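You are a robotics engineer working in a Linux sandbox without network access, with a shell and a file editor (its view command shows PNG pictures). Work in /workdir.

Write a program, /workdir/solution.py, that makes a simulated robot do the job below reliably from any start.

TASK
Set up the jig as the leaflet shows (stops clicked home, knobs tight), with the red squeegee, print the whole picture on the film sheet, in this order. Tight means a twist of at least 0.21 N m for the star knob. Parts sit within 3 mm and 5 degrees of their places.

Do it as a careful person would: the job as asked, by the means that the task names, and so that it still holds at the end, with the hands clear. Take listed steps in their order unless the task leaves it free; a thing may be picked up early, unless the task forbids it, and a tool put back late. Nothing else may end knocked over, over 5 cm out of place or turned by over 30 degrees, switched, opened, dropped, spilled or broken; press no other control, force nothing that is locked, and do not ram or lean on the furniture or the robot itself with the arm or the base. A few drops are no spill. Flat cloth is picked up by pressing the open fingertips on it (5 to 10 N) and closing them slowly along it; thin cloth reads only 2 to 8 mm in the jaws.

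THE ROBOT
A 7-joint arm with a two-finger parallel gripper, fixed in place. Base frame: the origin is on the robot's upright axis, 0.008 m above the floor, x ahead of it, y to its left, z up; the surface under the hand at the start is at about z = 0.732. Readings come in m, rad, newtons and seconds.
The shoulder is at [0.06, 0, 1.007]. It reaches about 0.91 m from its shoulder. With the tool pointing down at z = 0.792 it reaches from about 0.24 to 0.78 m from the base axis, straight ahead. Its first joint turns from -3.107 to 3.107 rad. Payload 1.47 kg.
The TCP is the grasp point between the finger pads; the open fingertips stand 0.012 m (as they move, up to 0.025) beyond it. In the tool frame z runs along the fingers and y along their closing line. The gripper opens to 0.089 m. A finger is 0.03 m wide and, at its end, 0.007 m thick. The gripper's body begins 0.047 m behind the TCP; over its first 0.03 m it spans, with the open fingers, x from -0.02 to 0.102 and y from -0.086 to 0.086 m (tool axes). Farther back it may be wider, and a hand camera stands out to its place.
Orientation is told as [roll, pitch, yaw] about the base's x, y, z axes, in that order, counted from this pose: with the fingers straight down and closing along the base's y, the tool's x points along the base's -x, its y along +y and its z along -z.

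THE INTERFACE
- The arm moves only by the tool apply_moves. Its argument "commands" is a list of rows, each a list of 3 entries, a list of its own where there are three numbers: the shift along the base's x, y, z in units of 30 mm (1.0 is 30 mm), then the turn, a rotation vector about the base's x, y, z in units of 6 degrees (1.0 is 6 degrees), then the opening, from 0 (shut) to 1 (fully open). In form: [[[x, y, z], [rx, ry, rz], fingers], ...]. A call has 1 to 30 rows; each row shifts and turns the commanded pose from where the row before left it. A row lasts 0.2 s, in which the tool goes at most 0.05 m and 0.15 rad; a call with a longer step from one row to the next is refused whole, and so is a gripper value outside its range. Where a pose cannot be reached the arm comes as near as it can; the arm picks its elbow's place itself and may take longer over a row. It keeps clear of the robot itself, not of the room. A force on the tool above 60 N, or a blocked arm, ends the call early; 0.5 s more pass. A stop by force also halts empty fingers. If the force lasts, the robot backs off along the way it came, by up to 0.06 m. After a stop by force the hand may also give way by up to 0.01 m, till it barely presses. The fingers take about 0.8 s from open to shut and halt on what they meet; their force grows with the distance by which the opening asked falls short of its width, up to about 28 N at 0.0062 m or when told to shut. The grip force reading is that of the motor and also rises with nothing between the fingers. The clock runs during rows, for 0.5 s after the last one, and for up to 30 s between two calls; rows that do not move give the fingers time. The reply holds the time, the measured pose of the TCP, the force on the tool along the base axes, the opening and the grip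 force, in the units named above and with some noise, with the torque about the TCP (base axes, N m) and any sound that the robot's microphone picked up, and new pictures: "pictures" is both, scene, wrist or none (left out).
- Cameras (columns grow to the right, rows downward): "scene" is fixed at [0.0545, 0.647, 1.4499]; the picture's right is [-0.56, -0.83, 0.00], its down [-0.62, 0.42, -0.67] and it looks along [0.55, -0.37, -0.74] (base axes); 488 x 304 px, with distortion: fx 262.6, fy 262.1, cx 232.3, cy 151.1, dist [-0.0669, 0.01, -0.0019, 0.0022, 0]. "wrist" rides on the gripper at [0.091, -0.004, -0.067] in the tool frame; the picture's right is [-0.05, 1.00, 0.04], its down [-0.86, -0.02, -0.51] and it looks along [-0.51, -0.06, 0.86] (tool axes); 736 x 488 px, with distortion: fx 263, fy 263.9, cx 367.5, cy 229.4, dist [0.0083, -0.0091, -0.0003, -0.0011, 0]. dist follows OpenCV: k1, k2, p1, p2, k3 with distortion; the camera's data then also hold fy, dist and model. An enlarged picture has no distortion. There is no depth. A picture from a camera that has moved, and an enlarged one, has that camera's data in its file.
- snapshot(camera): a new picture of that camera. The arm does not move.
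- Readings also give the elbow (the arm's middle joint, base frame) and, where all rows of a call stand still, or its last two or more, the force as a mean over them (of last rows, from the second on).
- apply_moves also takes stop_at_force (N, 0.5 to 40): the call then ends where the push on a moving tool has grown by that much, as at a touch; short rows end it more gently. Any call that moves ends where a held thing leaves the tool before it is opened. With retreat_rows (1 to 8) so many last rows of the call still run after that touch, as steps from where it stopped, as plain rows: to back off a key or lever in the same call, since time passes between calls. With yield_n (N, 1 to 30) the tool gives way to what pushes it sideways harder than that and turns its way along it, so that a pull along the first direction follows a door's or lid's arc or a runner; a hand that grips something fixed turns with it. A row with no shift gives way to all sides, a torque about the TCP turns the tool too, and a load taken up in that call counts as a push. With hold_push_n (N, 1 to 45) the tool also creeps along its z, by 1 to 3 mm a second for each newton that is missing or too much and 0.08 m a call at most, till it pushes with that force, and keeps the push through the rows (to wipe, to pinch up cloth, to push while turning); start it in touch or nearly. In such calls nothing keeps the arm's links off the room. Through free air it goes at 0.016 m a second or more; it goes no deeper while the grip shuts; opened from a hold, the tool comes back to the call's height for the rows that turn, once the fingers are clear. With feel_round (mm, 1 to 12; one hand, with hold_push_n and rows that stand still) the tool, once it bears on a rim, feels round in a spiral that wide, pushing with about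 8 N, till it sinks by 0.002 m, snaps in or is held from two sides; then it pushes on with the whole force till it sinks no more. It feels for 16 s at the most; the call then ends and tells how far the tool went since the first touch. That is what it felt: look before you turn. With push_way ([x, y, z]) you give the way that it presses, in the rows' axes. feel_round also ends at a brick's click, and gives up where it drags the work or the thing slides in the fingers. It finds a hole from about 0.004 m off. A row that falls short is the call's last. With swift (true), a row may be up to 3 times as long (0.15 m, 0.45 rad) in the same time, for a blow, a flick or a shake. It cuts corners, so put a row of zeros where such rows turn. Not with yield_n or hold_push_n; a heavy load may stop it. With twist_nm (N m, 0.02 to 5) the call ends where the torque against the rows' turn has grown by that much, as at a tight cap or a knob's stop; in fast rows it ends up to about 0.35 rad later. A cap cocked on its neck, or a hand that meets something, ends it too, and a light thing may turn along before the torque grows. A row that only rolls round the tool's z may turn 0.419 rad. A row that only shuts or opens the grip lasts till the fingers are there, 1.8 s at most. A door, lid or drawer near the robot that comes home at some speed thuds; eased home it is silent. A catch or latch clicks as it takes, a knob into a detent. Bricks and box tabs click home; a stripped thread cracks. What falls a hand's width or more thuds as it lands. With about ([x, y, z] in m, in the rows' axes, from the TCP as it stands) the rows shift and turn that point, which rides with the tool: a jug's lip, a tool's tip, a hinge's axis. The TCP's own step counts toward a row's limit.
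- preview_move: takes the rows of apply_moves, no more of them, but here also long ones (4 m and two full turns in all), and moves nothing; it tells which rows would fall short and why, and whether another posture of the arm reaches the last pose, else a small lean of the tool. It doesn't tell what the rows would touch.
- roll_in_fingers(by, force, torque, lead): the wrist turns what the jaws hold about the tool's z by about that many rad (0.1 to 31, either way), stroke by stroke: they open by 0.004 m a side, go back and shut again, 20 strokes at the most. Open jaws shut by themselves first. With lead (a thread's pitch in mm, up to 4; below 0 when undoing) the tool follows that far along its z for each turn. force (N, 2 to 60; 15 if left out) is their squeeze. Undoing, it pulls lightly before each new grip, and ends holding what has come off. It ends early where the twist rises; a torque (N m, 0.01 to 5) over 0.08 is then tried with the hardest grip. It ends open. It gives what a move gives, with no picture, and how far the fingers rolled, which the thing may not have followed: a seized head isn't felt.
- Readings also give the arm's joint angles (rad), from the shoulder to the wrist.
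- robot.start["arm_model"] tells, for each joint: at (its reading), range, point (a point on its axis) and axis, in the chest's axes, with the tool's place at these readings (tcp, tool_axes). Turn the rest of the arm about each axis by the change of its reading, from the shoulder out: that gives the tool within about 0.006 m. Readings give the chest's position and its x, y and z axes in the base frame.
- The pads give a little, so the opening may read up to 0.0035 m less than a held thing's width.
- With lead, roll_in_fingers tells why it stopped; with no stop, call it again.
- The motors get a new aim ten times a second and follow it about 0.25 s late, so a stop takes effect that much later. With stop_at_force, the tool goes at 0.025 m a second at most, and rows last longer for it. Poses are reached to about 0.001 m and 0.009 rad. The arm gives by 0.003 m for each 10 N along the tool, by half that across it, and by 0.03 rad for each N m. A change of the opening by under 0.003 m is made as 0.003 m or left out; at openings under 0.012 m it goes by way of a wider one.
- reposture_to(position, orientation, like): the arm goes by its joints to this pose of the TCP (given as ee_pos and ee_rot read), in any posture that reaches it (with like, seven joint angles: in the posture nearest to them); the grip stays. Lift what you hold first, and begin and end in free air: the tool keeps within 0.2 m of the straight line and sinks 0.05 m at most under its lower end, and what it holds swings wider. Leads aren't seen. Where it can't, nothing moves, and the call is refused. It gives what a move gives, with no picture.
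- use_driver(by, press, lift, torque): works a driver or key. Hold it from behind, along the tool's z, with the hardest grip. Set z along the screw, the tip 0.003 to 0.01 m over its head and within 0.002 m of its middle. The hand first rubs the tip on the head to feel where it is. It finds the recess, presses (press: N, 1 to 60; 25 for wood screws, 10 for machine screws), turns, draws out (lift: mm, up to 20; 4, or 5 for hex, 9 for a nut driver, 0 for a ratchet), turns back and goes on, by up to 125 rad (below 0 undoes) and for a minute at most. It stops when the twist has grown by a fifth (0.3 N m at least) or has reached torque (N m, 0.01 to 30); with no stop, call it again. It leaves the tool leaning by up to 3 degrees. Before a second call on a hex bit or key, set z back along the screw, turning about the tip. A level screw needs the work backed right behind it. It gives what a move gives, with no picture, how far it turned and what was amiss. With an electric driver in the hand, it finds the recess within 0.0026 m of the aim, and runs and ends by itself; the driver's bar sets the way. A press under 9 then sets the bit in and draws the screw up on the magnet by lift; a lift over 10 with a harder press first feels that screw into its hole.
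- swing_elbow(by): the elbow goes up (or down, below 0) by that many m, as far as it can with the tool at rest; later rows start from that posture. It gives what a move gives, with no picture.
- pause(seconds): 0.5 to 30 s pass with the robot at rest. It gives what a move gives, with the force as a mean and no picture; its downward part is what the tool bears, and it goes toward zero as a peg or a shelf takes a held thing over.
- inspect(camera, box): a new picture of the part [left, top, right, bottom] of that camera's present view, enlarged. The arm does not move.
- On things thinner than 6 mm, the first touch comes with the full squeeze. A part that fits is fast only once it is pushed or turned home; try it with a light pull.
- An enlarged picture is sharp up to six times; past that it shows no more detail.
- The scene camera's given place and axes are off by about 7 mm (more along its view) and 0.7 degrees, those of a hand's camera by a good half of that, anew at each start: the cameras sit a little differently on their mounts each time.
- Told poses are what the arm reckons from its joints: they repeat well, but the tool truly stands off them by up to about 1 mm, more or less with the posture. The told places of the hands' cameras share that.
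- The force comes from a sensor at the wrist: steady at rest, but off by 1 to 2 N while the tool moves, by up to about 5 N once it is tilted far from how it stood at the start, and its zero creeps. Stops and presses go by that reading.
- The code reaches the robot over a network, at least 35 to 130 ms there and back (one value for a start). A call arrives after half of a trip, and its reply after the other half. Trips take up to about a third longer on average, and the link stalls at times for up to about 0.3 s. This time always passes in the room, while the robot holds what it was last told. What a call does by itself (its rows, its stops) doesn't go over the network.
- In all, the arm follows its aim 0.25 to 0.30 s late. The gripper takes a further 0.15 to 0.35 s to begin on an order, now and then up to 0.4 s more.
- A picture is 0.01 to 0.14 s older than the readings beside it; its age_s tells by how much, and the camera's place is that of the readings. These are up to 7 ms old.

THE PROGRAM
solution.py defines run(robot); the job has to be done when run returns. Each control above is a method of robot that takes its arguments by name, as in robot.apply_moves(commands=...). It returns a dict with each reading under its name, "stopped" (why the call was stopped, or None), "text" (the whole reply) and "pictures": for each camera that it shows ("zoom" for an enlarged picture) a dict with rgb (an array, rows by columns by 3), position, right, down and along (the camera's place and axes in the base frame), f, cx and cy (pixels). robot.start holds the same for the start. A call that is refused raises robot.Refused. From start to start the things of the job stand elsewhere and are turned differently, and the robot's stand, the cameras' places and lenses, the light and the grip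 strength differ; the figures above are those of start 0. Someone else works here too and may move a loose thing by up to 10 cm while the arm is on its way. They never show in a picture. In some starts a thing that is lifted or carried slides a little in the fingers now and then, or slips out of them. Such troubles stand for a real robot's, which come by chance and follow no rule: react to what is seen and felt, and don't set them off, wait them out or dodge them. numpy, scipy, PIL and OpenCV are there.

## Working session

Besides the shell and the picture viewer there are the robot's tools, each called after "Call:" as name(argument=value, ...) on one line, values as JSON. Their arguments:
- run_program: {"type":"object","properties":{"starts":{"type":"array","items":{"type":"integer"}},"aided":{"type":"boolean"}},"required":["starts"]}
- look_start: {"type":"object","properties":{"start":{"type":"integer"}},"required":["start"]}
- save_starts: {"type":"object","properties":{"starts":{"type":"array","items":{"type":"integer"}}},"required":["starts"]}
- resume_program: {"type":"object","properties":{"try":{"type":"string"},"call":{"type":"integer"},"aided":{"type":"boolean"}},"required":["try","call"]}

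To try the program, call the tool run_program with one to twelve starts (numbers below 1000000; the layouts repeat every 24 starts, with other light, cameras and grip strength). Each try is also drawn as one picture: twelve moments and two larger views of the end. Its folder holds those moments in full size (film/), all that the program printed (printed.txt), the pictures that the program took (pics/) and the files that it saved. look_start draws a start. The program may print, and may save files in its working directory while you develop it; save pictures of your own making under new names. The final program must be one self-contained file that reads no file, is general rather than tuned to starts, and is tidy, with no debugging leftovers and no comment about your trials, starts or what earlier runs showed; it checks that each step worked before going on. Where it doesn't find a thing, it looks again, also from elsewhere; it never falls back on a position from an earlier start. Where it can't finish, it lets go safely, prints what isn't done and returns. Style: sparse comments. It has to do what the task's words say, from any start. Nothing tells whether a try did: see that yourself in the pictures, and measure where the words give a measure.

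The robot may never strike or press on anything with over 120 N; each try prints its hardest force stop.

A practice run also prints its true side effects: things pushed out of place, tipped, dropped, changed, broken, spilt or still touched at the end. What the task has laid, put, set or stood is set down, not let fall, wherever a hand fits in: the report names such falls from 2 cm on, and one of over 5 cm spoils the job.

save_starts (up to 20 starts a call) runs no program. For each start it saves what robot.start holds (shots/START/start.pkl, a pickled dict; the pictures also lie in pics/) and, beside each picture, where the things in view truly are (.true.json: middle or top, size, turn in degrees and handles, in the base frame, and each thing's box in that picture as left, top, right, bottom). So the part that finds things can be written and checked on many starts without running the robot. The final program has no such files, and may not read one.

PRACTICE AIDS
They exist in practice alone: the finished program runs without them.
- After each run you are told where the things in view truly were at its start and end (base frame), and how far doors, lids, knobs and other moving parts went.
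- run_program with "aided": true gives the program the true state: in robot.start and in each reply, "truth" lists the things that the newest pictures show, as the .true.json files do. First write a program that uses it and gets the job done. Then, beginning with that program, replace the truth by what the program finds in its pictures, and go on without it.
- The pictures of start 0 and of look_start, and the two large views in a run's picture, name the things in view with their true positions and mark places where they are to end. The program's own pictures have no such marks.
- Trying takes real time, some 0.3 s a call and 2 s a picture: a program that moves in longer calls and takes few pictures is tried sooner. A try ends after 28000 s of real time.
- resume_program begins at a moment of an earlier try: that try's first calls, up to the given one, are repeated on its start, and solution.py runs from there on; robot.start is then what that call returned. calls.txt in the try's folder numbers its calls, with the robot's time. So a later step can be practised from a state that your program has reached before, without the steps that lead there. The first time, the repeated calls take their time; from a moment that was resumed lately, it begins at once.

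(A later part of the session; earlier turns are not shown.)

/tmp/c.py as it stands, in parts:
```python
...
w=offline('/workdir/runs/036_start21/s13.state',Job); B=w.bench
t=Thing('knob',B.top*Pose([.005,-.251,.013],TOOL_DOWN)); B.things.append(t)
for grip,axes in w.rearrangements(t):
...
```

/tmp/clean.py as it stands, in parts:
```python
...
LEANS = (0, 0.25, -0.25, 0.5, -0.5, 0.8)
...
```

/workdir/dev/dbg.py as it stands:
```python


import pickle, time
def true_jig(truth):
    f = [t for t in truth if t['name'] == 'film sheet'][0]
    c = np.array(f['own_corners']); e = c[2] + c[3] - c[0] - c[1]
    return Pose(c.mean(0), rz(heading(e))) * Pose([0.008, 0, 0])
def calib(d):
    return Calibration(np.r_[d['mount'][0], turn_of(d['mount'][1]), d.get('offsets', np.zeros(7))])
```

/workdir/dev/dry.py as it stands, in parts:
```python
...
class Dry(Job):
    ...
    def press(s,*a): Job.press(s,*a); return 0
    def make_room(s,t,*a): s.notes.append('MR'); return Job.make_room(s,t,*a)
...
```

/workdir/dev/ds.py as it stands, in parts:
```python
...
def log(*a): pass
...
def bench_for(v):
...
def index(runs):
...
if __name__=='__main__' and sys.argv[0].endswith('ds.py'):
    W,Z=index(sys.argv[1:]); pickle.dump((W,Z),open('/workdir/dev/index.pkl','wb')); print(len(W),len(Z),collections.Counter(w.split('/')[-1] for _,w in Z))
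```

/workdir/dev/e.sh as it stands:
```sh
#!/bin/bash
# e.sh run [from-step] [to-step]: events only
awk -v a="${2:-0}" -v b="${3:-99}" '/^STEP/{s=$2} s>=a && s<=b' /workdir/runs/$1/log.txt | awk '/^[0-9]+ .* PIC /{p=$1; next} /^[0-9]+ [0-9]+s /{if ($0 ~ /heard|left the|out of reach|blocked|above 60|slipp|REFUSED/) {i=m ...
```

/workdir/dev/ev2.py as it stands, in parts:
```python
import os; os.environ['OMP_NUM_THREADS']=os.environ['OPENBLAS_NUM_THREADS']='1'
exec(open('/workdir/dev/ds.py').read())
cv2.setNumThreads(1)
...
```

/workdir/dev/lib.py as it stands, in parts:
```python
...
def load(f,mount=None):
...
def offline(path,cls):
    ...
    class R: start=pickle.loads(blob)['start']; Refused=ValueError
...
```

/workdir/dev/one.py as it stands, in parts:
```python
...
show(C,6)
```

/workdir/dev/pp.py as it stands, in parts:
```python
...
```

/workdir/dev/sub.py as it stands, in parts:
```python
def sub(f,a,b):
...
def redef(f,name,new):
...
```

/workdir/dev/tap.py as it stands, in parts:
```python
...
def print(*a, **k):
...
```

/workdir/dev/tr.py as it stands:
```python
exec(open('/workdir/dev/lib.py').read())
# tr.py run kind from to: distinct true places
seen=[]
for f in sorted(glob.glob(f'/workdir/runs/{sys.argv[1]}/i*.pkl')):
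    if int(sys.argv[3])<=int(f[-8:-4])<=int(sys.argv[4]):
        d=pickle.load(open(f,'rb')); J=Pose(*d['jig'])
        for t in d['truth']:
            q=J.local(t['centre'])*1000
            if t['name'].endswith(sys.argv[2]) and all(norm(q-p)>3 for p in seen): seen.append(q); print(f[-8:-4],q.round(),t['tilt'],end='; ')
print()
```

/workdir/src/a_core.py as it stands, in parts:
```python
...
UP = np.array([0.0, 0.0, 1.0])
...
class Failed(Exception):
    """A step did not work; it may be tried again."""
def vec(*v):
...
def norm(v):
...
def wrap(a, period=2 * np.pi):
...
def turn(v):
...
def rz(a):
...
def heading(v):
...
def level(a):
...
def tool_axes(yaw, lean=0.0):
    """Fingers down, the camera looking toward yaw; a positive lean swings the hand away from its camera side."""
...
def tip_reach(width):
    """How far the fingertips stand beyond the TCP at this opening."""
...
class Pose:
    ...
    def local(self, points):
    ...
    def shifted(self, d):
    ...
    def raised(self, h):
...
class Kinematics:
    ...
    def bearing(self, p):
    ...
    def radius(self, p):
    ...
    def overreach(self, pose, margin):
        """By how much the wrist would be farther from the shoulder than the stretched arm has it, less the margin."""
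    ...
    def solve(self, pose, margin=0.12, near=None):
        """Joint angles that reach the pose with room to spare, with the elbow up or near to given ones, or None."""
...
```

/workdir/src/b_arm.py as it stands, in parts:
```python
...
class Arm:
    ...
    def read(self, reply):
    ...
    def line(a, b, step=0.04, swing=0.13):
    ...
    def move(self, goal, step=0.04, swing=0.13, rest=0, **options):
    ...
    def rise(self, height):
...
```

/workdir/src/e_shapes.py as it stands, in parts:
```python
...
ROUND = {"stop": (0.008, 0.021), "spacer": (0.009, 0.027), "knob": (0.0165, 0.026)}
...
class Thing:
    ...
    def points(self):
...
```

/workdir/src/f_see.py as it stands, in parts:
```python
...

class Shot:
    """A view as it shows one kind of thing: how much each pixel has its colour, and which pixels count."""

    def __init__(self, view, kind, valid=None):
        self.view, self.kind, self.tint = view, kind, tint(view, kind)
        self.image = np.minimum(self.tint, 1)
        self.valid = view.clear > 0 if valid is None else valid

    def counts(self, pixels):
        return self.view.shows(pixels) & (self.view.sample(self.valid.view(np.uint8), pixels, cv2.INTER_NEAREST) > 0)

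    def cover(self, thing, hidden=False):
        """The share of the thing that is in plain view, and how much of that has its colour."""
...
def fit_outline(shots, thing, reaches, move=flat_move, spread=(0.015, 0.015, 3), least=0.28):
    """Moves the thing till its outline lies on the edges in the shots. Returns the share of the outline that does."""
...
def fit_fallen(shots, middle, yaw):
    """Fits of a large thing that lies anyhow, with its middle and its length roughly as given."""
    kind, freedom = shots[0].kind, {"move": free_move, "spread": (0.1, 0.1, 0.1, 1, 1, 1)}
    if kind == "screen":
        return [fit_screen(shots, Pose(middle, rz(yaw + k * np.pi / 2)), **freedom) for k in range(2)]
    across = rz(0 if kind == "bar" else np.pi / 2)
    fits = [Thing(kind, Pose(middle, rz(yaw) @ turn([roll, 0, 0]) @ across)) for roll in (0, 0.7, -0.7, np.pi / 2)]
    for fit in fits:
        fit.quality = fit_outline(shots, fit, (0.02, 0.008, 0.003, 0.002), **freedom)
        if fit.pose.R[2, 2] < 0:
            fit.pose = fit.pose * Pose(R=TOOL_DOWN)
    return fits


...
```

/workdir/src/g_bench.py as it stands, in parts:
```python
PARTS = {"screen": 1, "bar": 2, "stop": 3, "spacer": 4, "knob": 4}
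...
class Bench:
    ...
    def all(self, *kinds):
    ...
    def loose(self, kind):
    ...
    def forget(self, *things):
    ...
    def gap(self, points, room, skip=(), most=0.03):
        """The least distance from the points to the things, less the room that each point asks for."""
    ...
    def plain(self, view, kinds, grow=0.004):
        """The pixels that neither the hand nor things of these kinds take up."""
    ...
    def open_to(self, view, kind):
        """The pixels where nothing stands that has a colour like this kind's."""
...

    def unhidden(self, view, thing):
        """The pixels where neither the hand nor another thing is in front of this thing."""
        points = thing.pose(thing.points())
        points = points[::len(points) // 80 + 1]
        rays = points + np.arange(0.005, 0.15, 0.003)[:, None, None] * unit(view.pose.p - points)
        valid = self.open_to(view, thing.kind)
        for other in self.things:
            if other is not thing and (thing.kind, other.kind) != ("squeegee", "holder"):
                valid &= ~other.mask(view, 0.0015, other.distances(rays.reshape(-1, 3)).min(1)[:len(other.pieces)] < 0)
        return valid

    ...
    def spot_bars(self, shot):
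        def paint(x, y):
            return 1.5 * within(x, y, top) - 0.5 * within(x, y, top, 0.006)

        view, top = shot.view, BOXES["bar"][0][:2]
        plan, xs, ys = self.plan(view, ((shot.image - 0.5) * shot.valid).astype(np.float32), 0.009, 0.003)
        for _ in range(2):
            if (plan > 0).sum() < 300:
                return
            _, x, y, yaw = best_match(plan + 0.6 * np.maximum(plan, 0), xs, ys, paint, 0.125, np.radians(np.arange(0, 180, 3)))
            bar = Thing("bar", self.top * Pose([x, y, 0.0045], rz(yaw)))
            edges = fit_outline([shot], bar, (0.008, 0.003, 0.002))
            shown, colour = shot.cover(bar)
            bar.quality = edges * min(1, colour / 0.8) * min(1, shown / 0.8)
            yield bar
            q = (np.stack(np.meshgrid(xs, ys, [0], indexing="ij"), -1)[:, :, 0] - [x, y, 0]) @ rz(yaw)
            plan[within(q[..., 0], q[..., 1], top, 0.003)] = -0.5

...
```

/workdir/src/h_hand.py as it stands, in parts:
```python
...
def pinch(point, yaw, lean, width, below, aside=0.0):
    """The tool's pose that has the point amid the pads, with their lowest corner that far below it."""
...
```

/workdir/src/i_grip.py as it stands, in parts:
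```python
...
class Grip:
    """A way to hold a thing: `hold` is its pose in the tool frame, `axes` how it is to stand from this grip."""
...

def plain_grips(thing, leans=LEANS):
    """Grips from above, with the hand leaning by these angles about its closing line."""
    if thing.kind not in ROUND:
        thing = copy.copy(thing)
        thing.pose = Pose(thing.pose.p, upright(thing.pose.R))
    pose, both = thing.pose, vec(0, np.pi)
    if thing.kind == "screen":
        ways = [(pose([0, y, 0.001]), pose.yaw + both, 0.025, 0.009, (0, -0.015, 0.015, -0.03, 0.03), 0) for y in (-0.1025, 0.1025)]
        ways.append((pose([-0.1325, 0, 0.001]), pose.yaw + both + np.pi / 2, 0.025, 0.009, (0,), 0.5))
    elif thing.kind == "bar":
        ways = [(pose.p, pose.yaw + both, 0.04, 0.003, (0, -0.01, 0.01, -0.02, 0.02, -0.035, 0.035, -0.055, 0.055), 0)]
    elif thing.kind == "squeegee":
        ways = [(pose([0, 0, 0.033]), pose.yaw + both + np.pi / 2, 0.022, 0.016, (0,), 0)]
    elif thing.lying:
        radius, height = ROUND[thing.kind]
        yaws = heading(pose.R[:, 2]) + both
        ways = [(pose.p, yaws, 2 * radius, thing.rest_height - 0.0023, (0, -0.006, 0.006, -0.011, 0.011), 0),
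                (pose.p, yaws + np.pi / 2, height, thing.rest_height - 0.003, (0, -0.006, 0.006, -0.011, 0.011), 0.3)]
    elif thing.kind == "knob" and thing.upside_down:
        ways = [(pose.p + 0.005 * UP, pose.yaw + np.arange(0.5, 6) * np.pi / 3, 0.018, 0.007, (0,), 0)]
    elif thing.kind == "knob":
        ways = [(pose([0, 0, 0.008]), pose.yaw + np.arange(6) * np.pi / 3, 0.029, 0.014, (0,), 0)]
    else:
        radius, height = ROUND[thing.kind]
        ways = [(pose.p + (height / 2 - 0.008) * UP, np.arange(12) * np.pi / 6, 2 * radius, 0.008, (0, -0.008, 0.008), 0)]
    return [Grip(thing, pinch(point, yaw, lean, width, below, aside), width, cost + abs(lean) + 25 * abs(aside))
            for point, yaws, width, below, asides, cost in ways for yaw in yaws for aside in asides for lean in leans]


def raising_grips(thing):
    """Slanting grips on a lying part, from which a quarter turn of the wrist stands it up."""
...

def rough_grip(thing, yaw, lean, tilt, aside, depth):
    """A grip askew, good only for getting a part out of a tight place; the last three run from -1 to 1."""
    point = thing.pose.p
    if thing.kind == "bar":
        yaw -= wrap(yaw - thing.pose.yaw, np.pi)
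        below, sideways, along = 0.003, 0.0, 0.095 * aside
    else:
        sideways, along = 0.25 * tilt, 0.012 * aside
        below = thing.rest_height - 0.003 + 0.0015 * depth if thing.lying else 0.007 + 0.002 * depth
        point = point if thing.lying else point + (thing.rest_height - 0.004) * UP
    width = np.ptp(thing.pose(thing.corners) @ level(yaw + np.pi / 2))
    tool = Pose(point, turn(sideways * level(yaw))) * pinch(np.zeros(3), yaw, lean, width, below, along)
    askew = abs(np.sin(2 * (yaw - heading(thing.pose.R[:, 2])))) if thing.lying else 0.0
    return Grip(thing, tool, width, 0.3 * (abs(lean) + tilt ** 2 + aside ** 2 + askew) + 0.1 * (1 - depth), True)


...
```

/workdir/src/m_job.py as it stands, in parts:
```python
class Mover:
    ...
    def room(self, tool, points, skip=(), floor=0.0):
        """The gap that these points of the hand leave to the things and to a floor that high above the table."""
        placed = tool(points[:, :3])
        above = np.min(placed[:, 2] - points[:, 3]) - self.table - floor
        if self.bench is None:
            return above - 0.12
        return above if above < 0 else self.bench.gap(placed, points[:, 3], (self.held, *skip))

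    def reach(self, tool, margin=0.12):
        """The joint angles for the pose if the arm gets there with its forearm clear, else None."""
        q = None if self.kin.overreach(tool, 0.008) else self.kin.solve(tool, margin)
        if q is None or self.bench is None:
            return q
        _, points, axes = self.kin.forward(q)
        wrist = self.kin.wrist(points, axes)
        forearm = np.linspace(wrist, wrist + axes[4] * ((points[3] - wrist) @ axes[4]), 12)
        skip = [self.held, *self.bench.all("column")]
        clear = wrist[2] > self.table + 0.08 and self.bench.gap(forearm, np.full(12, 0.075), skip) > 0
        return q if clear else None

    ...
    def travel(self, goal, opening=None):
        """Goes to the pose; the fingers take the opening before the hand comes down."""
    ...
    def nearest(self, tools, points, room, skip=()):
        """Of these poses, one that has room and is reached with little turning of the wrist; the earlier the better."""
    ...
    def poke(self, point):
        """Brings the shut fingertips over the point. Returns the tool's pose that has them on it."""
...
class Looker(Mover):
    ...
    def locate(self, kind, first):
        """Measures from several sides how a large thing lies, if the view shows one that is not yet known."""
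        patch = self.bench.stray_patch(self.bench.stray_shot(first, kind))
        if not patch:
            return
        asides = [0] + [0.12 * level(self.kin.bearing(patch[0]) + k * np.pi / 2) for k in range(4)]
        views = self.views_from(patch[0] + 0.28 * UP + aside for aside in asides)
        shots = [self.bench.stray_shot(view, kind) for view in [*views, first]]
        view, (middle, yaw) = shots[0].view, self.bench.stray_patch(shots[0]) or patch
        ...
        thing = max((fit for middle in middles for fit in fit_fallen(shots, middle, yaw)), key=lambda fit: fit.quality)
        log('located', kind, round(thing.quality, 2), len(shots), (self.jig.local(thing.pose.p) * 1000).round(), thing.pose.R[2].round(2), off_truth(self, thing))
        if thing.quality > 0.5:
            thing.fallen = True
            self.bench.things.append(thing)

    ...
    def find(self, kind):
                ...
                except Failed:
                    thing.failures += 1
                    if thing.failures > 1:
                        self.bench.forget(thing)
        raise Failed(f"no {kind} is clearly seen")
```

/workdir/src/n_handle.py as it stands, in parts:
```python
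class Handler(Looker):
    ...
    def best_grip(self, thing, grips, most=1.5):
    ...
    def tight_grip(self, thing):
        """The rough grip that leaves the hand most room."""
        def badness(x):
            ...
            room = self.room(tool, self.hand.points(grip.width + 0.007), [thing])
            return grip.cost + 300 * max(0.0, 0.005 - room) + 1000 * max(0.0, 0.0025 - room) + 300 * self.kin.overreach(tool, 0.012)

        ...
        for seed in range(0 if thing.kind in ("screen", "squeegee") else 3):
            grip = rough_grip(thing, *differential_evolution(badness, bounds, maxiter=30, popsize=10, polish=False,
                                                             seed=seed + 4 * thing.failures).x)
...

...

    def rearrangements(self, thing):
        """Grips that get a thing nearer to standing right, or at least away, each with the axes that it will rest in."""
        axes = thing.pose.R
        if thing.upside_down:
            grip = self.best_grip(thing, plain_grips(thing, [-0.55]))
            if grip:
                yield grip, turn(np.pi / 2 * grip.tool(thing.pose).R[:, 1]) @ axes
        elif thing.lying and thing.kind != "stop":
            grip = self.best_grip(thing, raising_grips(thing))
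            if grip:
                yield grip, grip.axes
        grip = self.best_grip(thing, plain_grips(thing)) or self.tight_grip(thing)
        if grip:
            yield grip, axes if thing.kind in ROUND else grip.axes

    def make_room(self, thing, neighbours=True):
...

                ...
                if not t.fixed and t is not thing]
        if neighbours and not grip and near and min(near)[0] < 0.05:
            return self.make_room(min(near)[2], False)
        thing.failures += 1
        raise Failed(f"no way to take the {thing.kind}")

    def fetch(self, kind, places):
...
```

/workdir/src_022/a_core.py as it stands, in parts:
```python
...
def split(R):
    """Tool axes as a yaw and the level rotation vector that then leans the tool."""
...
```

```bash
cd /workdir && cat > /tmp/e5.py <<'EOF'
exec(open('/workdir/dev/sub.py').read())
sub('i','''def plain_grips(thing, leans=LEANS):
    """Grips from above, with the hand leaning by these angles about its closing line."""''','''def plain_grips(thing):
    """Grips from above, with the hand leaning more or less about its closing line."""''')
sub('i','for lean in leans]','for lean in LEANS]')
sub('i','''def rough_grip(''','''def toppling_grips(knob):
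    """Slanting grips on the boss of an upturned knob, from which a quarter turn of the wrist lays it on its side."""
    grips = []
    for yaw in knob.pose.yaw + np.arange(0.5, 6) * np.pi / 3:
        tool = pinch(knob.pose.p + 0.005 * UP, yaw, -0.55, 0.018, 0.007, -0.010)
        grips.append(Grip(knob, tool, 0.018, 0))
        grips[-1].axes = turn(np.pi / 2 * tool.R[:, 1]) @ knob.pose.R
    return grips


def rough_grip(''')
sub('n','''        axes = thing.pose.R
        if thing.upside_down:
            grip = self.best_grip(thing, plain_grips(thing, [-0.55]))
            if grip:
                yield grip, turn(np.pi / 2 * grip.tool(thing.pose).R[:, 1]) @ axes
        elif thing.lying and thing.kind != "stop":
            grip = self.best_grip(thing, raising_grips(thing))
            if grip:
                yield grip, grip.axes
''','''        if thing.upside_down or thing.lying and thing.kind != "stop":
            grip = self.best_grip(thing, raising_grips(thing) if thing.lying else toppling_grips(thing))
            if grip:
                yield grip, grip.axes
''')
sub('n','yield grip, axes if thing.kind in ROUND else grip.axes','yield grip, thing.pose.R if thing.kind in ROUND else grip.axes')
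sub('i','''def toppling_grips(knob):
    """Slanting grips on the boss of an upturned knob, from which a quarter turn of the wrist lays it on its side."""
    grips = []
    for yaw in knob.pose.yaw + np.arange(0.5, 6) * np.pi / 3:
        tool = pinch(knob.pose.p + 0.005 * UP, yaw, -0.55, 0.018, 0.007, -0.010)
        grips.append(Grip(knob, tool, 0.018, 0))
        grips[-1].axes = turn(np.pi / 2 * tool.R[:, 1]) @ knob.pose.R
''','''def toppling_grips(thing):
    """Slanting grips on an upturned part, from which a quarter turn of the wrist lays it on its side."""
    width, below, aside = (0.018, 0.007, -0.010) if thing.kind == "knob" else (0.016, 0.013, -0.0135)
    grips = []
    for yaw in thing.pose.yaw + np.arange(0.5, 6) * np.pi / 3:
        tool = pinch(thing.pose.p + 0.005 * UP, yaw, -0.55, width, below, aside)
        grips.append(Grip(thing, tool, width, 0))
        grips[-1].axes = turn(np.pi / 2 * tool.R[:, 1]) @ thing.pose.R
''')
EOF
python3 /tmp/e5.py; python3 /tmp/c.py | head -3; sed -e "s/Thing('knob'/Thing('stop'/g; s/,.013\]/,.0105]/" /tmp/c.py > /tmp/c2.py; python3 /tmp/c2.py | head -3; python3 dev/tr.py 036_start22 spacer 500 2000 | tail -5; dev/e.sh 036_start22 8 8 140 | head -20
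```

```text
axes [-0.87  0.5  -0.  ] 0.014515388320187294 0.018
   [ 0.85  0.   -0.52] 0.03 True [inf, inf, inf]
   [ 0.85  0.   -0.52] -0.0028 False [inf, inf, inf]
axes [-0.87  0.5  -0.  ] 0.007989036278036593 0.016
   [ 0.85  0.   -0.52] 0.03 True [inf, inf, inf]
   [ 0.85  0.   -0.52] -0.0002 False [inf, inf, inf]
0501 [ 208. -248.   -9.] 90; 0501 [ 85. 128.  14.] 0; 0501 [  85. -128.   14.] 0; 0501 [-85. 127.  14.] 180; 
 STEP 8 spacer 4
494 fit spacer 0.9 1.0 [-0.3 -0.5 0. ] 0.0 T jig [0.7 0.1 -0.4] tilt 90
494 FAILED mount no way to take the spacer
sits spacer 0.0 0.0 T jig [170.4 -0.5 0.1] tilt 0
505 fit spacer 0.96 1.0 [-0.4 -0. 0. ] 0.0 T jig [1. -0.2 -0.4] tilt 90
505 FAILED mount no way to take the spacer
sits spacer 0.0 0.0 T jig [170.4 -0.5 0.1] tilt 0
516 fit spacer 0.94 1.0 [0.5 -0.1 0. ] 0.0 T jig [0.7 0.3 -0.4] tilt 90
516 FAILED mount no way to take the spacer
sits spacer 0.0 0.0 T jig [170.4 -0.5 0.1] tilt 0
527 fit spacer 0.92 1.0 [-0.3 -0.5 0. ] 0.0 T jig [0.8 0.2 -0.4] tilt 90
527 FAILED mount no way to take the spacer
sits spacer 0.0 0.0 T jig [170.4 -0.5 0.1] tilt 0
538 fit spacer 0.95 1.0 [-0.3 0. 0. ] 0.0 T jig [1. -0.1 -0.4] tilt 90
538 FAILED mount no way to take the spacer
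sits spacer 0.0 0.0 T jig [170.4 -0.5 0.1] tilt 0
549 fit spacer 0.93 1.0 [0.1 -0.1 0. ] 0.0 T jig [1. 0.1 -0.4] tilt 90
549 FAILED mount no way to take the spacer
sits spacer 0.0 0.0 T jig [170.4 -0.5 0.1] tilt 0
560 fit spacer 0.95 1.0 [-0.2 -0.6 0. ] 0.0 T jig [0.9 0.2 -0.4] tilt 90
```

```bash
cd /workdir && cat > /tmp/c.py <<'EOF'
exec(open('/workdir/dev/lib.py').read())
w=offline('/workdir/runs/036_start22/s8.state',Job); B=w.bench; J=w.jig
for t in B.things: print(t.kind,(J.local(t.pose.p)*1000).round(),round(np.degrees(wrap(t.pose.yaw-J.yaw))),end='; ')
t=B.loose('spacer')[0]; print('\naxis',np.degrees(wrap(heading(t.pose.R[:,2])-J.yaw)),'radius',w.kin.radius(t.pose.p))
R=[]
for g in plain_grips(t):
    tool=g.tool(t.pose); R.append((round(w.room(tool,w.hand.points(g.width+.007),[t])*1000,1),round(w.kin.overreach(tool,.008)*1000),w.kin.solve(tool) is not None,w.reach(tool) is not None,(tool.R[:,2]@J.R).round(2),(tool.R[:,0]@J.R).round(1)))
for r in sorted(R,key=lambda r:-r[0])[:8]: print(r)
print()
for r in sorted([r for r in R if r[3]],key=lambda r:-r[0])[:4]: print(r)
t0=time.time(); print(w.tight_grip(t),time.time()-t0); print([(g.cost) for g,a in w.rearrangements(t)])
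EOF
python3 /tmp/c.py
```

```text
jig [0. 0. 0.] 0; wall [  0.   0. -18.] 0; column [-530.  -53.  253.] -45; leaflet [296.  48. -18.] 9; squeegee [ 145. -300.   39.] 0; holder [ 145. -300.  -18.] 0; knob [ -64. -194.   -5.] -34; bar [ -61. -383.  -14.] 177; knob [ -76. -313.   -5.] -23; knob [ -19. -259.   -5.] -62; bar [ -35. -464.  -14.] 175; knob [-177.  -80.   -5.] -2; stop [153.  60.  10.] -45; stop [153. -60.  10.] -45; stop [  0. 123.  10.] -45; screen [ 0.  0. 15.] 0; spacer [ 85. 127.  13.] 0; spacer [-85. 127.  13.] 0; spacer [ 207. -248.   -9.] 104; spacer [  85. -127.   13.] 0; 
axis 103.75594465764308 radius 0.7626872207987363
(25.2, 114, False, False, array([-0.24, -0.06, -0.97]), array([ 0.9,  0.2, -0.2]))
(21.0, 171, False, False, array([-0.47, -0.11, -0.88]), array([ 0.9,  0.2, -0.5]))
(20.3, 109, False, False, array([-0.24, -0.06, -0.97]), array([ 0.9,  0.2, -0.2]))
(16.8, 167, False, False, array([-0.47, -0.11, -0.88]), array([ 0.9,  0.2, -0.5]))
(14.5, 104, False, False, array([-0.24, -0.06, -0.97]), array([ 0.9,  0.2, -0.2]))
(14.2, 171, False, False, array([-0.47, -0.11, -0.88]), array([-0.9, -0.2,  0.5]))
(14.1, 167, False, False, array([-0.47, -0.11, -0.88]), array([-0.9, -0.2,  0.5]))
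(11.0, 161, False, False, array([-0.47, -0.11, -0.88]), array([ 0.9,  0.2, -0.5]))

(-6.5, 0, True, True, array([ 0.24,  0.06, -0.97]), array([-0.9, -0.2, -0.2]))
(-8.0, 0, True, True, array([ 0.24,  0.06, -0.97]), array([-0.9, -0.2, -0.2]))
(-8.1, 0, True, True, array([ 0.17, -0.7 , -0.7 ]), array([ 0.2, -0.7,  0.7]))
(-10.5, 0, True, True, array([ 0.17, -0.7 , -0.7 ]), array([ 0.2, -0.7,  0.7]))
None 10.354780197143555
[]
```

```bash
cd /workdir && python3 - <<'EOF'
exec(open('/workdir/dev/sub.py').read())
sub('i','''        sideways, along = 0.25 * tilt, 0.012 * aside
        below = thing.rest_height - 0.003 + 0.0015 * depth if thing.lying else 0.007 + 0.002 * depth''','''        sideways, along = 0.4 * tilt, 0.012 * aside
        below = np.interp(depth, (-1, 1), (0.002, thing.rest_height - 0.0015) if thing.lying else (0.005, 0.009))''')
sub('n','self.kin.overreach(tool, 0.012)','self.kin.overreach(tool, 0.009)')
EOF
cat >> /tmp/c.py <<'EOF'
def parts(x):
    grip = rough_grip(t, *x); tool = grip.tool(t.pose); P=w.hand.points(grip.width + 0.007)
    return B.gap(tool(P[:,:3]),P[:,3],[t]), np.min(tool(P[:,:3])[:,2]-P[:,3])-w.table, w.kin.overreach(tool, 0.009)
def bad(x):
    a,b,c=parts(x); return -a+3*max(0,-b)+3*c
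for seed in range(3):
    r=differential_evolution(bad,[(-np.pi, np.pi), (-0.8, 0.9)] + [(-1, 1)] * 3,maxiter=60,popsize=12,polish=False,seed=seed); print(r.x.round(2),np.array(parts(r.x))*1000)
EOF
python3 /tmp/c.py | tail -5
```

```text
None 9.229395866394043
[]
[ 0.66 -0.18 -0.77 -0.32 -1.  ] [ 5.4315 -0.007   0.    ]
[ 0.66 -0.19 -0.76 -0.26 -0.95] [5.2285 0.0256 0.    ]
[ 0.66 -0.18 -0.77 -0.34 -1.  ] [ 5.4449 -0.0132  0.    ]
```

```bash
cd /workdir && python3 - <<'EOF'
exec(open('/workdir/dev/sub.py').read())
sub('m','''leave to the things and to a floor that high above the table."""''','''leave to the things. They may come close to a floor so high above the table."""''')
sub('m','''        return above if above < 0 else self.bench.gap(placed, points[:, 3], (self.held, *skip))''','''        return self.bench.gap(placed, points[:, 3], (self.held, *skip), min(0.03, 10 * above))''')
sub('n','maxiter=30','maxiter=45')
EOF
python3 - <<'EOF'
s=open('/tmp/c.py').read(); open('/tmp/c.py','w').write(s[:s.index('def parts')])
EOF
python3 /tmp/c.py | tail -2; python3 dev/tr.py 036_start23 bar 700 3000 | tail -2;  dev/e.sh 036_start23 9 10 140 | grep -v "^sits" | tail -40 | head -14
```

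```text
None 26.600260496139526
[]
0700 [  43. -182.  -13.] 180; 0700 [ -0. 127.  32.] 0; 
located bar 0.8 6 [43. -183. -9.] [0.01 -0.3 0.95] T jig [0.3 0.5 -4. ] tilt 180
539 fit bar 0.87 1.0 [0.6 0.9 0. ] 0.0 T jig [-0.7 0.2 -4. ] tilt 180
543 fit knob 0.58 1.0 [0.3 0.2 0. ] 0.0 T jig [0.6 0.4 -0.3] tilt 0
INJECTED knob 0 5
543 FAILED mount the arm did not arrive (the held thing left the tool (injected))
 new knob [-69. -230. 14.] 0.74 0.0
576 fit bar 0.88 1.0 [-0. -0.2 0. ] 0.0 T jig [-0.5 0.4 -4. ] tilt 180
580 fit knob 0.73 1.0 [0.7 0.4 0. ] 0.01 T jig [-0.7 0.4 0.2] tilt 90
584 mount/put_bar/make_room/make_room/set_down/carry/travel/glide reposture_to REFUSED it found no way there; nothing moved [0.07 0.61 0. 1.
593 fit bar 0.88 1.0 [-0.3 0.2 0. ] 0.0 T jig [-0.5 0. -4. ] tilt 180
597 fit knob 0.83 1.0 [0.1 0.9 0. ] 0.0 T jig [0.3 -0.3 -0.3] tilt 0
610 fit bar 0.85 0.97 [0.1 -0.4 0. ] 0.0 T jig [-0.3 0.4 -4. ] tilt 180
610 FAILED mount no way to take the bar
622 fit bar 0.96 1.0 [0.1 -0.1 0. ] 0.0 T jig [0.6 0. 0.2] tilt 0
```

```bash
cd /workdir && cat > /tmp/c.py <<'EOF'
exec(open('/workdir/dev/lib.py').read())
w=offline('/workdir/runs/036_start22/s8.state',Job); B=w.bench; J=w.jig
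t=B.loose('spacer')[0]
g=rough_grip(t,.66,-.19,-.74,-.26,-.97); tool=g.tool(t.pose); q=w.kin.solve(tool); print(w.room(tool,w.hand.points(g.width+.007),[t]),w.kin.overreach(tool,.008),q,w.reach(tool),g.cost)
def badness(x):
    grip = rough_grip(t, *x); tool = grip.tool(t.pose)
    room = w.room(tool, w.hand.points(grip.width + 0.007), [t])
    return grip.cost + 300 * max(0.0, 0.005 - room) + 1000 * max(0.0, 0.0025 - room) + K * w.kin.overreach(tool, 0.009)
for K in (300,1500):
  for seed in range(3):
    t0=time.time(); r=differential_evolution(badness,[(-np.pi, np.pi), (-0.8, 0.9)] + [(-1, 1)] * 3,maxiter=45,popsize=10,polish=False,seed=seed); g=rough_grip(t,*r.x); tool=g.tool(t.pose)
    print(r.x.round(2),r.fun,w.room(tool,w.hand.points(g.width+.007),[t]),w.kin.overreach(tool,.008),w.reach(tool) is not None,time.time()-t0)
EOF
python3 /tmp/c.py
```

```text
0.0028494654853117307 0.0 None None 0.641129476053166
[ 0.61 -0.21 -0.67 -0.1  -0.92] 0.9206513991089631 0.00398850995245082 0.0 False 9.385146617889404
[ 0.71 -0.14 -0.73 -0.69 -0.98] 1.1873564004372503 0.0034612631332109345 0.0 False 9.008386373519897
[ 1.   -0.06 -0.67 -0.37 -0.97] 1.9931598678137508 0.0019483991014401037 0.0 True 9.334710359573364
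[ 0.64 -0.19 -0.7  -0.27 -0.89] 0.8747958589302762 0.004172723878107459 0.0 False 9.179468393325806
[ 0.84 -0.1  -0.66 -0.78 -0.96] 2.231726825668446 0.0018572996864207065 0.0 False 9.379759550094604
[ 0.61 -0.21 -0.69 -0.11 -0.92] 0.8434185499705268 0.0042702725534912505 0.0 False 9.194504976272583
```

```bash
cd /workdir && cat > /tmp/c.py <<'EOF'
exec(open('/workdir/dev/lib.py').read())
w=offline('/workdir/runs/036_start22/s8.state',Job); B=w.bench; J=w.jig
t=B.loose('spacer')[0]
g=rough_grip(t,.61,-.21,-.69,-.11,-.92); tool=g.tool(t.pose); print(w.kin.range.T)
for d in (0,.005,.01,.02,.04): print(w.kin.solve(tool.shifted(-d*level(w.kin.bearing(tool.p))),-1))
EOF
python3 /tmp/c.py
```

```text
[[-3.0543 -0.8    -3.0543 -0.0524 -3.0543 -1.6581 -3.0543]
 [ 3.0543  2.0595  3.0543  3.1591  3.0543  3.1067  3.0543]]
[ 0.6077  1.2341  0.      0.7452 -0.3287  0.9699 -3.0119]
[ 0.6068  1.1911  0.      0.8241 -0.3368  0.9358 -2.9986]
[ 0.6059  1.1542  0.      0.8916 -0.3444  0.9067 -2.9866]
[ 0.6046  1.0933  0.      1.0028 -0.3584  0.859  -2.9656]
[ 0.6023  0.9956  0.      1.1805 -0.385   0.7838 -2.9284]
```

```bash
cd /workdir && python3 - <<'EOF'
exec(open('/workdir/dev/sub.py').read())
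sub('n','''            return grip.cost + 300 * max(0.0, 0.005 - room) + 1000 * max(0.0, 0.0025 - room) + 300 * self.kin.overreach(tool, 0.009)''','''            possible = room > 0.002 and self.reach(tool) is not None
            return grip.cost + 500 * (max(0.0, 0.005 - room) + self.kin.overreach(tool, 0.009)) + 2 * (not possible)''')
sub('m','def reach(self, tool, margin=0.12):','def reach(self, tool, margin=0.09):')
EOF
cat > /tmp/c.py <<'EOF'
exec(open('/workdir/dev/lib.py').read())
w=offline('/workdir/runs/036_start22/s8.state',Job); B=w.bench; J=w.jig
t=B.loose('spacer')[0]
t0=time.time(); print([(g.cost) for g,a in w.rearrangements(t)],time.time()-t0)
EOF
python3 /tmp/c.py; ls runs/036_start23/i05[23]*; python3 dev/pp.py 036 2 736 23:539,538
```

```text
[0.6680809968729834] 20.84365749359131
runs/036_start23/i0520.pkl
runs/036_start23/i0523.pkl
runs/036_start23/i0526.pkl
runs/036_start23/i0529.pkl
runs/036_start23/i0532.pkl
runs/036_start23/i0535.pkl
runs/036_start23/i0538.pkl
runs/036_start23/i0539.pkl
```

View /workdir/v/a.png

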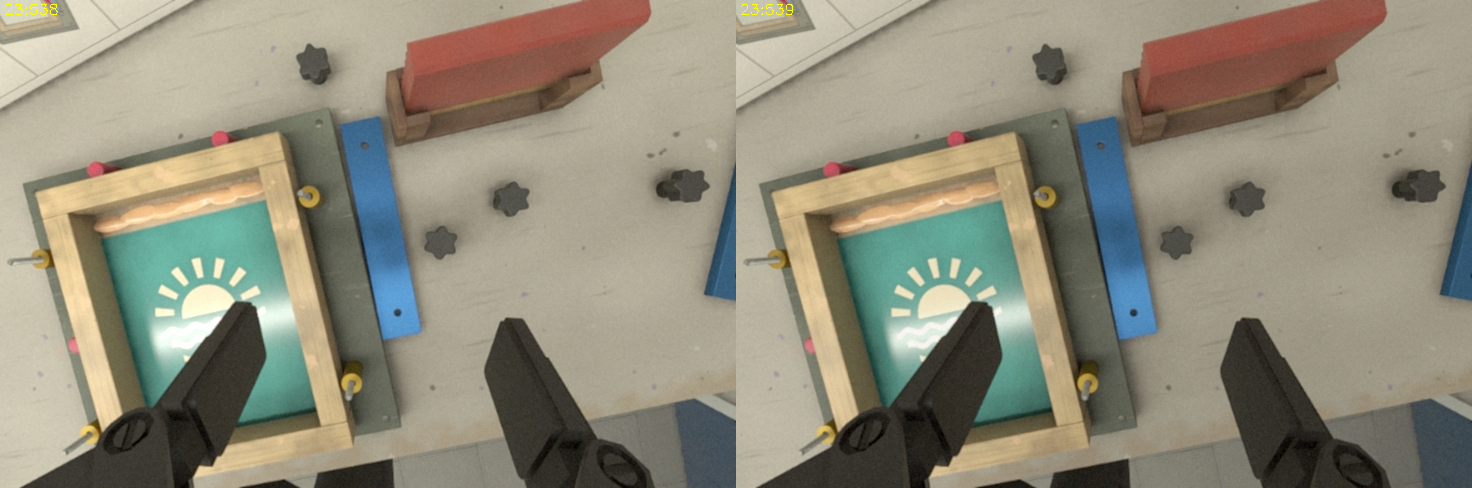

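```bash
cd /workdir && cat > /tmp/e6.py <<'EOF'
exec(open('/workdir/dev/sub.py').read())
redef('m','poke','''    def poke(self, point, onward=0.0):
        """Brings the shut fingertips over the point, with room to shift onward. Returns the tool's pose that has them on it."""
        tools, points = [], self.hand.points(0.0)
        for lean, k in itertools.product((0, 0.15, -0.15, 0.3, -0.3), range(8)):
            R = tool_axes(self.jig.yaw + k * np.pi / 4, lean)
            tools.append(Pose(point + 0.008 * UP - R @ vec(-0.013 * np.sign(lean), 0, tip_reach(0)), R))
        if np.any(onward):
            tools = [tool for tool in tools if self.room(tool.shifted(onward), points) > 0.003]
        tool = self.nearest(tools, points, 0.003)
        self.travel(tool.raised(0.01), 0.0)
        return tool.raised(-0.008)
''')
sub('n','''    def rearrangements(''','''    def drag(self, thing):
        """Draws a thing that leaves the fingers no room a little way into the open, pressing on its top."""
        spots = [thing.pose([x, 0, 0]) for x in ((0, 0.07, -0.07, 0.1, -0.1) if thing.kind == "bar" else (0,))]
        ways = heading(thing.pose.R[:, 2]) + vec(0, np.pi) if thing.lying else thing.pose.yaw + np.arange(8) * np.pi / 4
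        drags = [(spot, 0.025 * level(way)) for spot in spots for way in ways]
        drags.sort(key=lambda drag: -self.bench.gap(sum(drag)[None], np.zeros(1), [thing], 0.1))
        for spot, shift in drags[:len(drags) // 3 + 1]:
            try:
                tool = self.poke(spot + thing.rest_height * UP, shift)
            except Failed:
                continue
            self.press(tool, 4)
            self.arm.move(self.arm.aim.shifted(shift), 0.003, hold_push_n=5, push_way=[0, 0, -1])
            self.arm.rise(0.04)
            return self.bench.forget(thing)
        raise Failed(f"no way to take the {thing.kind}")

    def rearrangements(''')
sub('n','''        if neighbours and not grip and near and min(near)[0] < 0.05:
            return self.make_room(min(near)[2], False)
        thing.failures += 1
        raise Failed(f"no way to take the {thing.kind}")
''','''        thing.failures += 1
        if neighbours and not grip and near and min(near)[0] < 0.05 and thing.failures % 4:
            return self.make_room(min(near)[2], False)
        return self.drag(thing)
''')
sub('f','''    def counts(self''','''    def only(self, pixels):
        shot = copy.copy(self)
        shot.valid = self.valid & pixels
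        return shot

    def counts(self''')
sub('g','''            edges = fit_outline([shot], bar, (0.008, 0.003, 0.002))
            shown, colour = shot.cover(bar)
            bar.quality = edges * min(1, colour / 0.8) * min(1, shown / 0.8)''','''            plain = shot.only(self.unhidden(view, bar, self.loose("bar")))
            edges = fit_outline([plain], bar, (0.008, 0.003, 0.002), least=0.5)
            bar.quality = edges * min(1, plain.cover(bar)[1] / 0.8) * min(1, shot.cover(bar)[0] / 0.8)''')
sub('g','def unhidden(self, view, thing):','def unhidden(self, view, thing, skip=()):')
sub('g','if other is not thing and (thing.kind, other.kind)','if other not in (thing, *skip) and (thing.kind, other.kind)')
sub('f','''    kind, freedom = shots[0].kind, {"move": free_move, "spread": (0.1, 0.1, 0.1, 1, 1, 1)}
''','''    kind = shots[0].kind
''')
sub('f','np.pi / 2)), **freedom) for k in range(2)]','np.pi / 2)), **ANYHOW) for k in range(2)]')
sub('f','fit_outline(shots, fit, (0.02, 0.008, 0.003, 0.002), **freedom)','fit_outline(shots, fit, (0.02, 0.008, 0.003, 0.002), **ANYHOW)')
sub('f','''class Shot:''','''ANYHOW = {"move": free_move, "spread": (0.1, 0.1, 0.1, 1, 1, 1)}


class Shot:''')
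sub('m','''        log('located',''','''        shots = [shot.only(self.bench.unhidden(shot.view, thing)) for shot in shots]
        thing.quality = fit_outline(shots, thing, (0.003, 0.002, 0.001), least=0.5, **ANYHOW)
        log('located',''')
EOF
python3 /tmp/e6.py; cat > dev/ev3.py <<'EOF'
import os; os.environ['OMP_NUM_THREADS']=os.environ['OPENBLAS_NUM_THREADS']='1'
exec(open('/workdir/dev/ds.py').read())
cv2.setNumThreads(1)
# big things in wide views
W,Z=pickle.load(open('/workdir/dev/index.pkl','rb'))
def one(f):
    v=load(f); B,T=bench_for(v); out=[]
    for kind in ('bar','screen'):
        mine=[t for t in T if t['kind']==kind]
        if len(B.all(kind))-len(B.loose(kind))==PARTS[kind]: continue
        shot=Shot(v,kind,B.open_to(v,kind)); found=list(B.spot(shot)); nm=f.split('/')[-2].replace('_start',':')[1:]+':'+f[-8:-4]
        for t in mine:
            x=Thing(kind,Pose(t['c'],rz(np.radians(t['yaw']+90))))
            if shot.cover(x)[0]>.85 and norm((t['c']-v.pose.p)[:2])<.8*(v.pose.p[2]-t['c'][2]):
                out.append((kind,'true',round(max([o.quality for o in found if norm(o.pose.p-t['c'])<.006]+[0]),2),nm,t['tilt']))
        for o in found:
            d=min([norm(o.pose.p-t['c']) for t in mine]+[1])
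            if o.quality>.6 and d>.006: out.append((kind,'false',round(o.quality,2),nm,round(d*1000)))
    return out
with multiprocessing.Pool(2) as P: R=[x for o in P.map(one,W[::int(sys.argv[1])],4) for x in o]
for k in ('bar','screen'):
    T=[x for x in R if x[:2]==(k,'true')]; print(k,len(T),np.percentile([x[2] for x in T],[10,25,50]),'missed',[x[2:] for x in T if x[2]<=.64],'\nfalse',[x[2:] for x in R if x[:2]==(k,'false')])
EOF
time python3 dev/ev3.py 3; time python3 dev/dry.py 5 2>&1 | tail -5
```

```text
bar 53 [0.99 0.99 1.  ] missed [(0, '36:21:0584', 7)] 
false [(0.71, '35:16:0191', 21)]
screen 6 [0.95   0.9525 0.975 ] missed [] 
false [(0.79, '36:20:0241', 20), (1.0, '36:20:0281', 25), (0.96, '36:20:0300', 25), (0.82, '36:20:0315', 10), (0.81, '36:20:0460', 20)]
  File "/workdir/src/g_bench.py", line 67, in unhidden
    rays = points + np.arange(0.005, 0.15, 0.003)[:, None, None] * unit(view.pose.p - points)
                                                                        ^^^^^^^^^
AttributeError: 'NoneType' object has no attribute 'pose'
5 4s cpu3 bad0 noleaf
real	0m45.081s
user	1m26.392s
sys	0m1.268s

real	0m3.017s
user	0m2.914s
sys	0m0.360s
```

```bash
cd /workdir && cat dev/dry.py | cut -c1-260; dev/build.sh dev/full.py; python3 dev/final.py /tmp/clean.py
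```

```text
exec(open('/workdir/dev/lib.py').read())
import time, traceback
LOG=[]; G={}
def log(*a): LOG.append(' '.join(map(str,a)))
jig_truth=off_truth=way_truth=snap=save_state=lambda *a:''
class Fake:
    Refused=KeyError
    def __init__(s,start): s.start=start; s.kin=Kinematics(start); s.pose=Pose(start['ee_pos'],Rotation.from_euler('xyz',start['ee_rot']).as_matrix()@TOOL_DOWN); s.q=np.array(start['joint angles']); s.t=0; s.block=0; s.w=OPEN; s.bad=0
    def rep(s,stopped=None): return {'ee_pos':s.pose.p,'ee_rot':Rotation.from_matrix(s.pose.R@TOOL_DOWN).as_euler('xyz'),'grip_width':s.w,'force':[0,0,0],'ft_torque':[0,0,0],'joint angles':s.q,'text':'heard: snap','stopped':stopped}
    def apply_moves(s,commands,**o):
        for d,r,g in commands:
            assert norm(d)*.03<=.05 and norm(np.radians(r)*6)<=.42
            s.pose=Pose(s.pose.p+np.array(d)*.03,turn(np.radians(r)*6)@s.pose.R); s.w=max(g*OPEN,s.block)
        q=s.kin.solve(s.pose,0.0,s.q); s.t+=.2*len(commands)+.6
        if q is not None and norm(turn_of(s.kin.forward(q)[0].R@s.pose.R.T))<.01: s.q=q
        else: s.bad+=1
        return s.rep()
    def reposture_to(s,position,orientation,like):
        s.t+=.75+1.11*abs(s.q-like).max(); s.q=np.array(like); s.pose=s.kin.forward(s.q)[0]; return s.rep()
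    def roll_in_fingers(s,**o): return s.rep('the torque asked')
def layout(n):
    T=[]
    for f in glob.glob(f'/workdir/shots/{n}/pics/*.true.json'):
        d=json.load(open(f)); d=d if isinstance(d,list) else d.get('things',d)
        T+=[t for t in d if not any(norm(np.array(t['centre'])-u['centre'])<.002 for u in T)]
    return T
class Dry(Job):
    def survey(s):
        T=s.T; J=s.jig=true_jig(T); s.table=J.p[2]-PLATE_HEIGHT; B=s.bench=Bench(J,s.kin.shoulder); B.update=lambda v:None; B.find_squeegee=lambda v:None
        for t in T:
            k=t['name'].split()[-1]; y=np.radians(t.get('yaw',0)); c=t['centre']
            if k in PIECES and k!='leaflet':
                h={'stop':.008,'spacer':.0135,'knob':.013,'bar':.0045,'screen':.0125,'squeegee':.057}[k]
                B.things.append(Thing(k,Pose([c[0],c[1],s.table+h],rz(y)@ON_SIDE if k=='stop' else rz(y+np.pi/2))))
                if k=='squeegee': B.things.append(Thing('holder',B.things[-1].pose.raised(-.057)))
        B.find_leaflet(View(s.robot.start['pictures']['scene'])); s.notes.append(str((B.top.local(B.all('leaflet')[0].pose.p)[:2]).round(2)) if B.all('leaflet') else 'noleaf')
        for k,n in PARTS.items():
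            while len(B.all(k))<n:
                o=B.all(k)[0]; t=Thing(k,o.pose); t.pose=Pose(s.free_spots(t)[0]+(o.pose.p[2]-s.table)*UP,o.pose.R); B.things.append(t)
        B.all('screen')[0].way_known=True; s.prepare()
    def prepare(s): pass
    def attempt(s,step,args,tries=2): return Job.attempt(s,step,args,2)
    def look(s): return None
    def zoom(s,*a): return None
    def fit(s,t,*a,**k): return Thing(t.kind,t.pose),1,None
    def recheck(s,t): return t,None
    def sits(s,k,h):
        s.hover(h.p+.22*UP); t=[t for t in s.bench.all(k) if norm(t.pose.p-h.p)<.01]
        if t: t[0].fixed=True; return t[0]
    def find_hole(s,stop,v):
        if not stop.lying: return
        try: T=s.vantage(stop, lambda way: abs(way @ stop.pose.R[:, 2]) > 0.47)
        except Failed: return
        s.travel(T,OPEN); stop.way_known=True
    def take(s,t,g):
        s.robot.block=g.width; log('take',t.kind,round(g.cost,2)); s.notes.append(t.kind[:2]+(f'{g.cost:.1f}' if g.cost else '')); Job.take(s,t,g)
    def release(s,*a): t=Job.release(s,*a); s.robot.block=0; return t
    def press(s,*a): Job.press(s,*a); return 0
    def make_room(s,t,*a): s.notes.append('MR'); return Job.make_room(s,t,*a)
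    def slip_on(s,tool,*a): s.arm.move(tool)
    def stroke(s,p): Job.stroke(s,p); return True
    def bare_share(s): s.hover(s.jig([0,0,.26])); return 1-.2*s.strokes
Arm.height_over=lambda s,p:0
def dry(n,cls=Dry):
    LOG.clear(); t0=time.time(); r=Fake(pickle.load(open(f'/workdir/shots/{n}/start.pkl','rb'))); w=cls(r); w.T=layout(n); w.notes=[]
    g=globals(); P=print; g['print']=lambda *a: a[0].startswith('Not') and P(a[0])
    try: w.work()
    except Exception: traceback.print_exc()
    del g['print']
    print(n,f'{r.t:.0f}s cpu{time.time()-t0:.0f} bad{r.bad}',' '.join(w.notes),*{l for l in LOG if 'FAILED' in l},flush=True); return w
if __name__=='__main__':
    for n in sys.argv[1:]: dry(n)
undefined set()
unused ['least_squares']
lines 2028 longest 138
```

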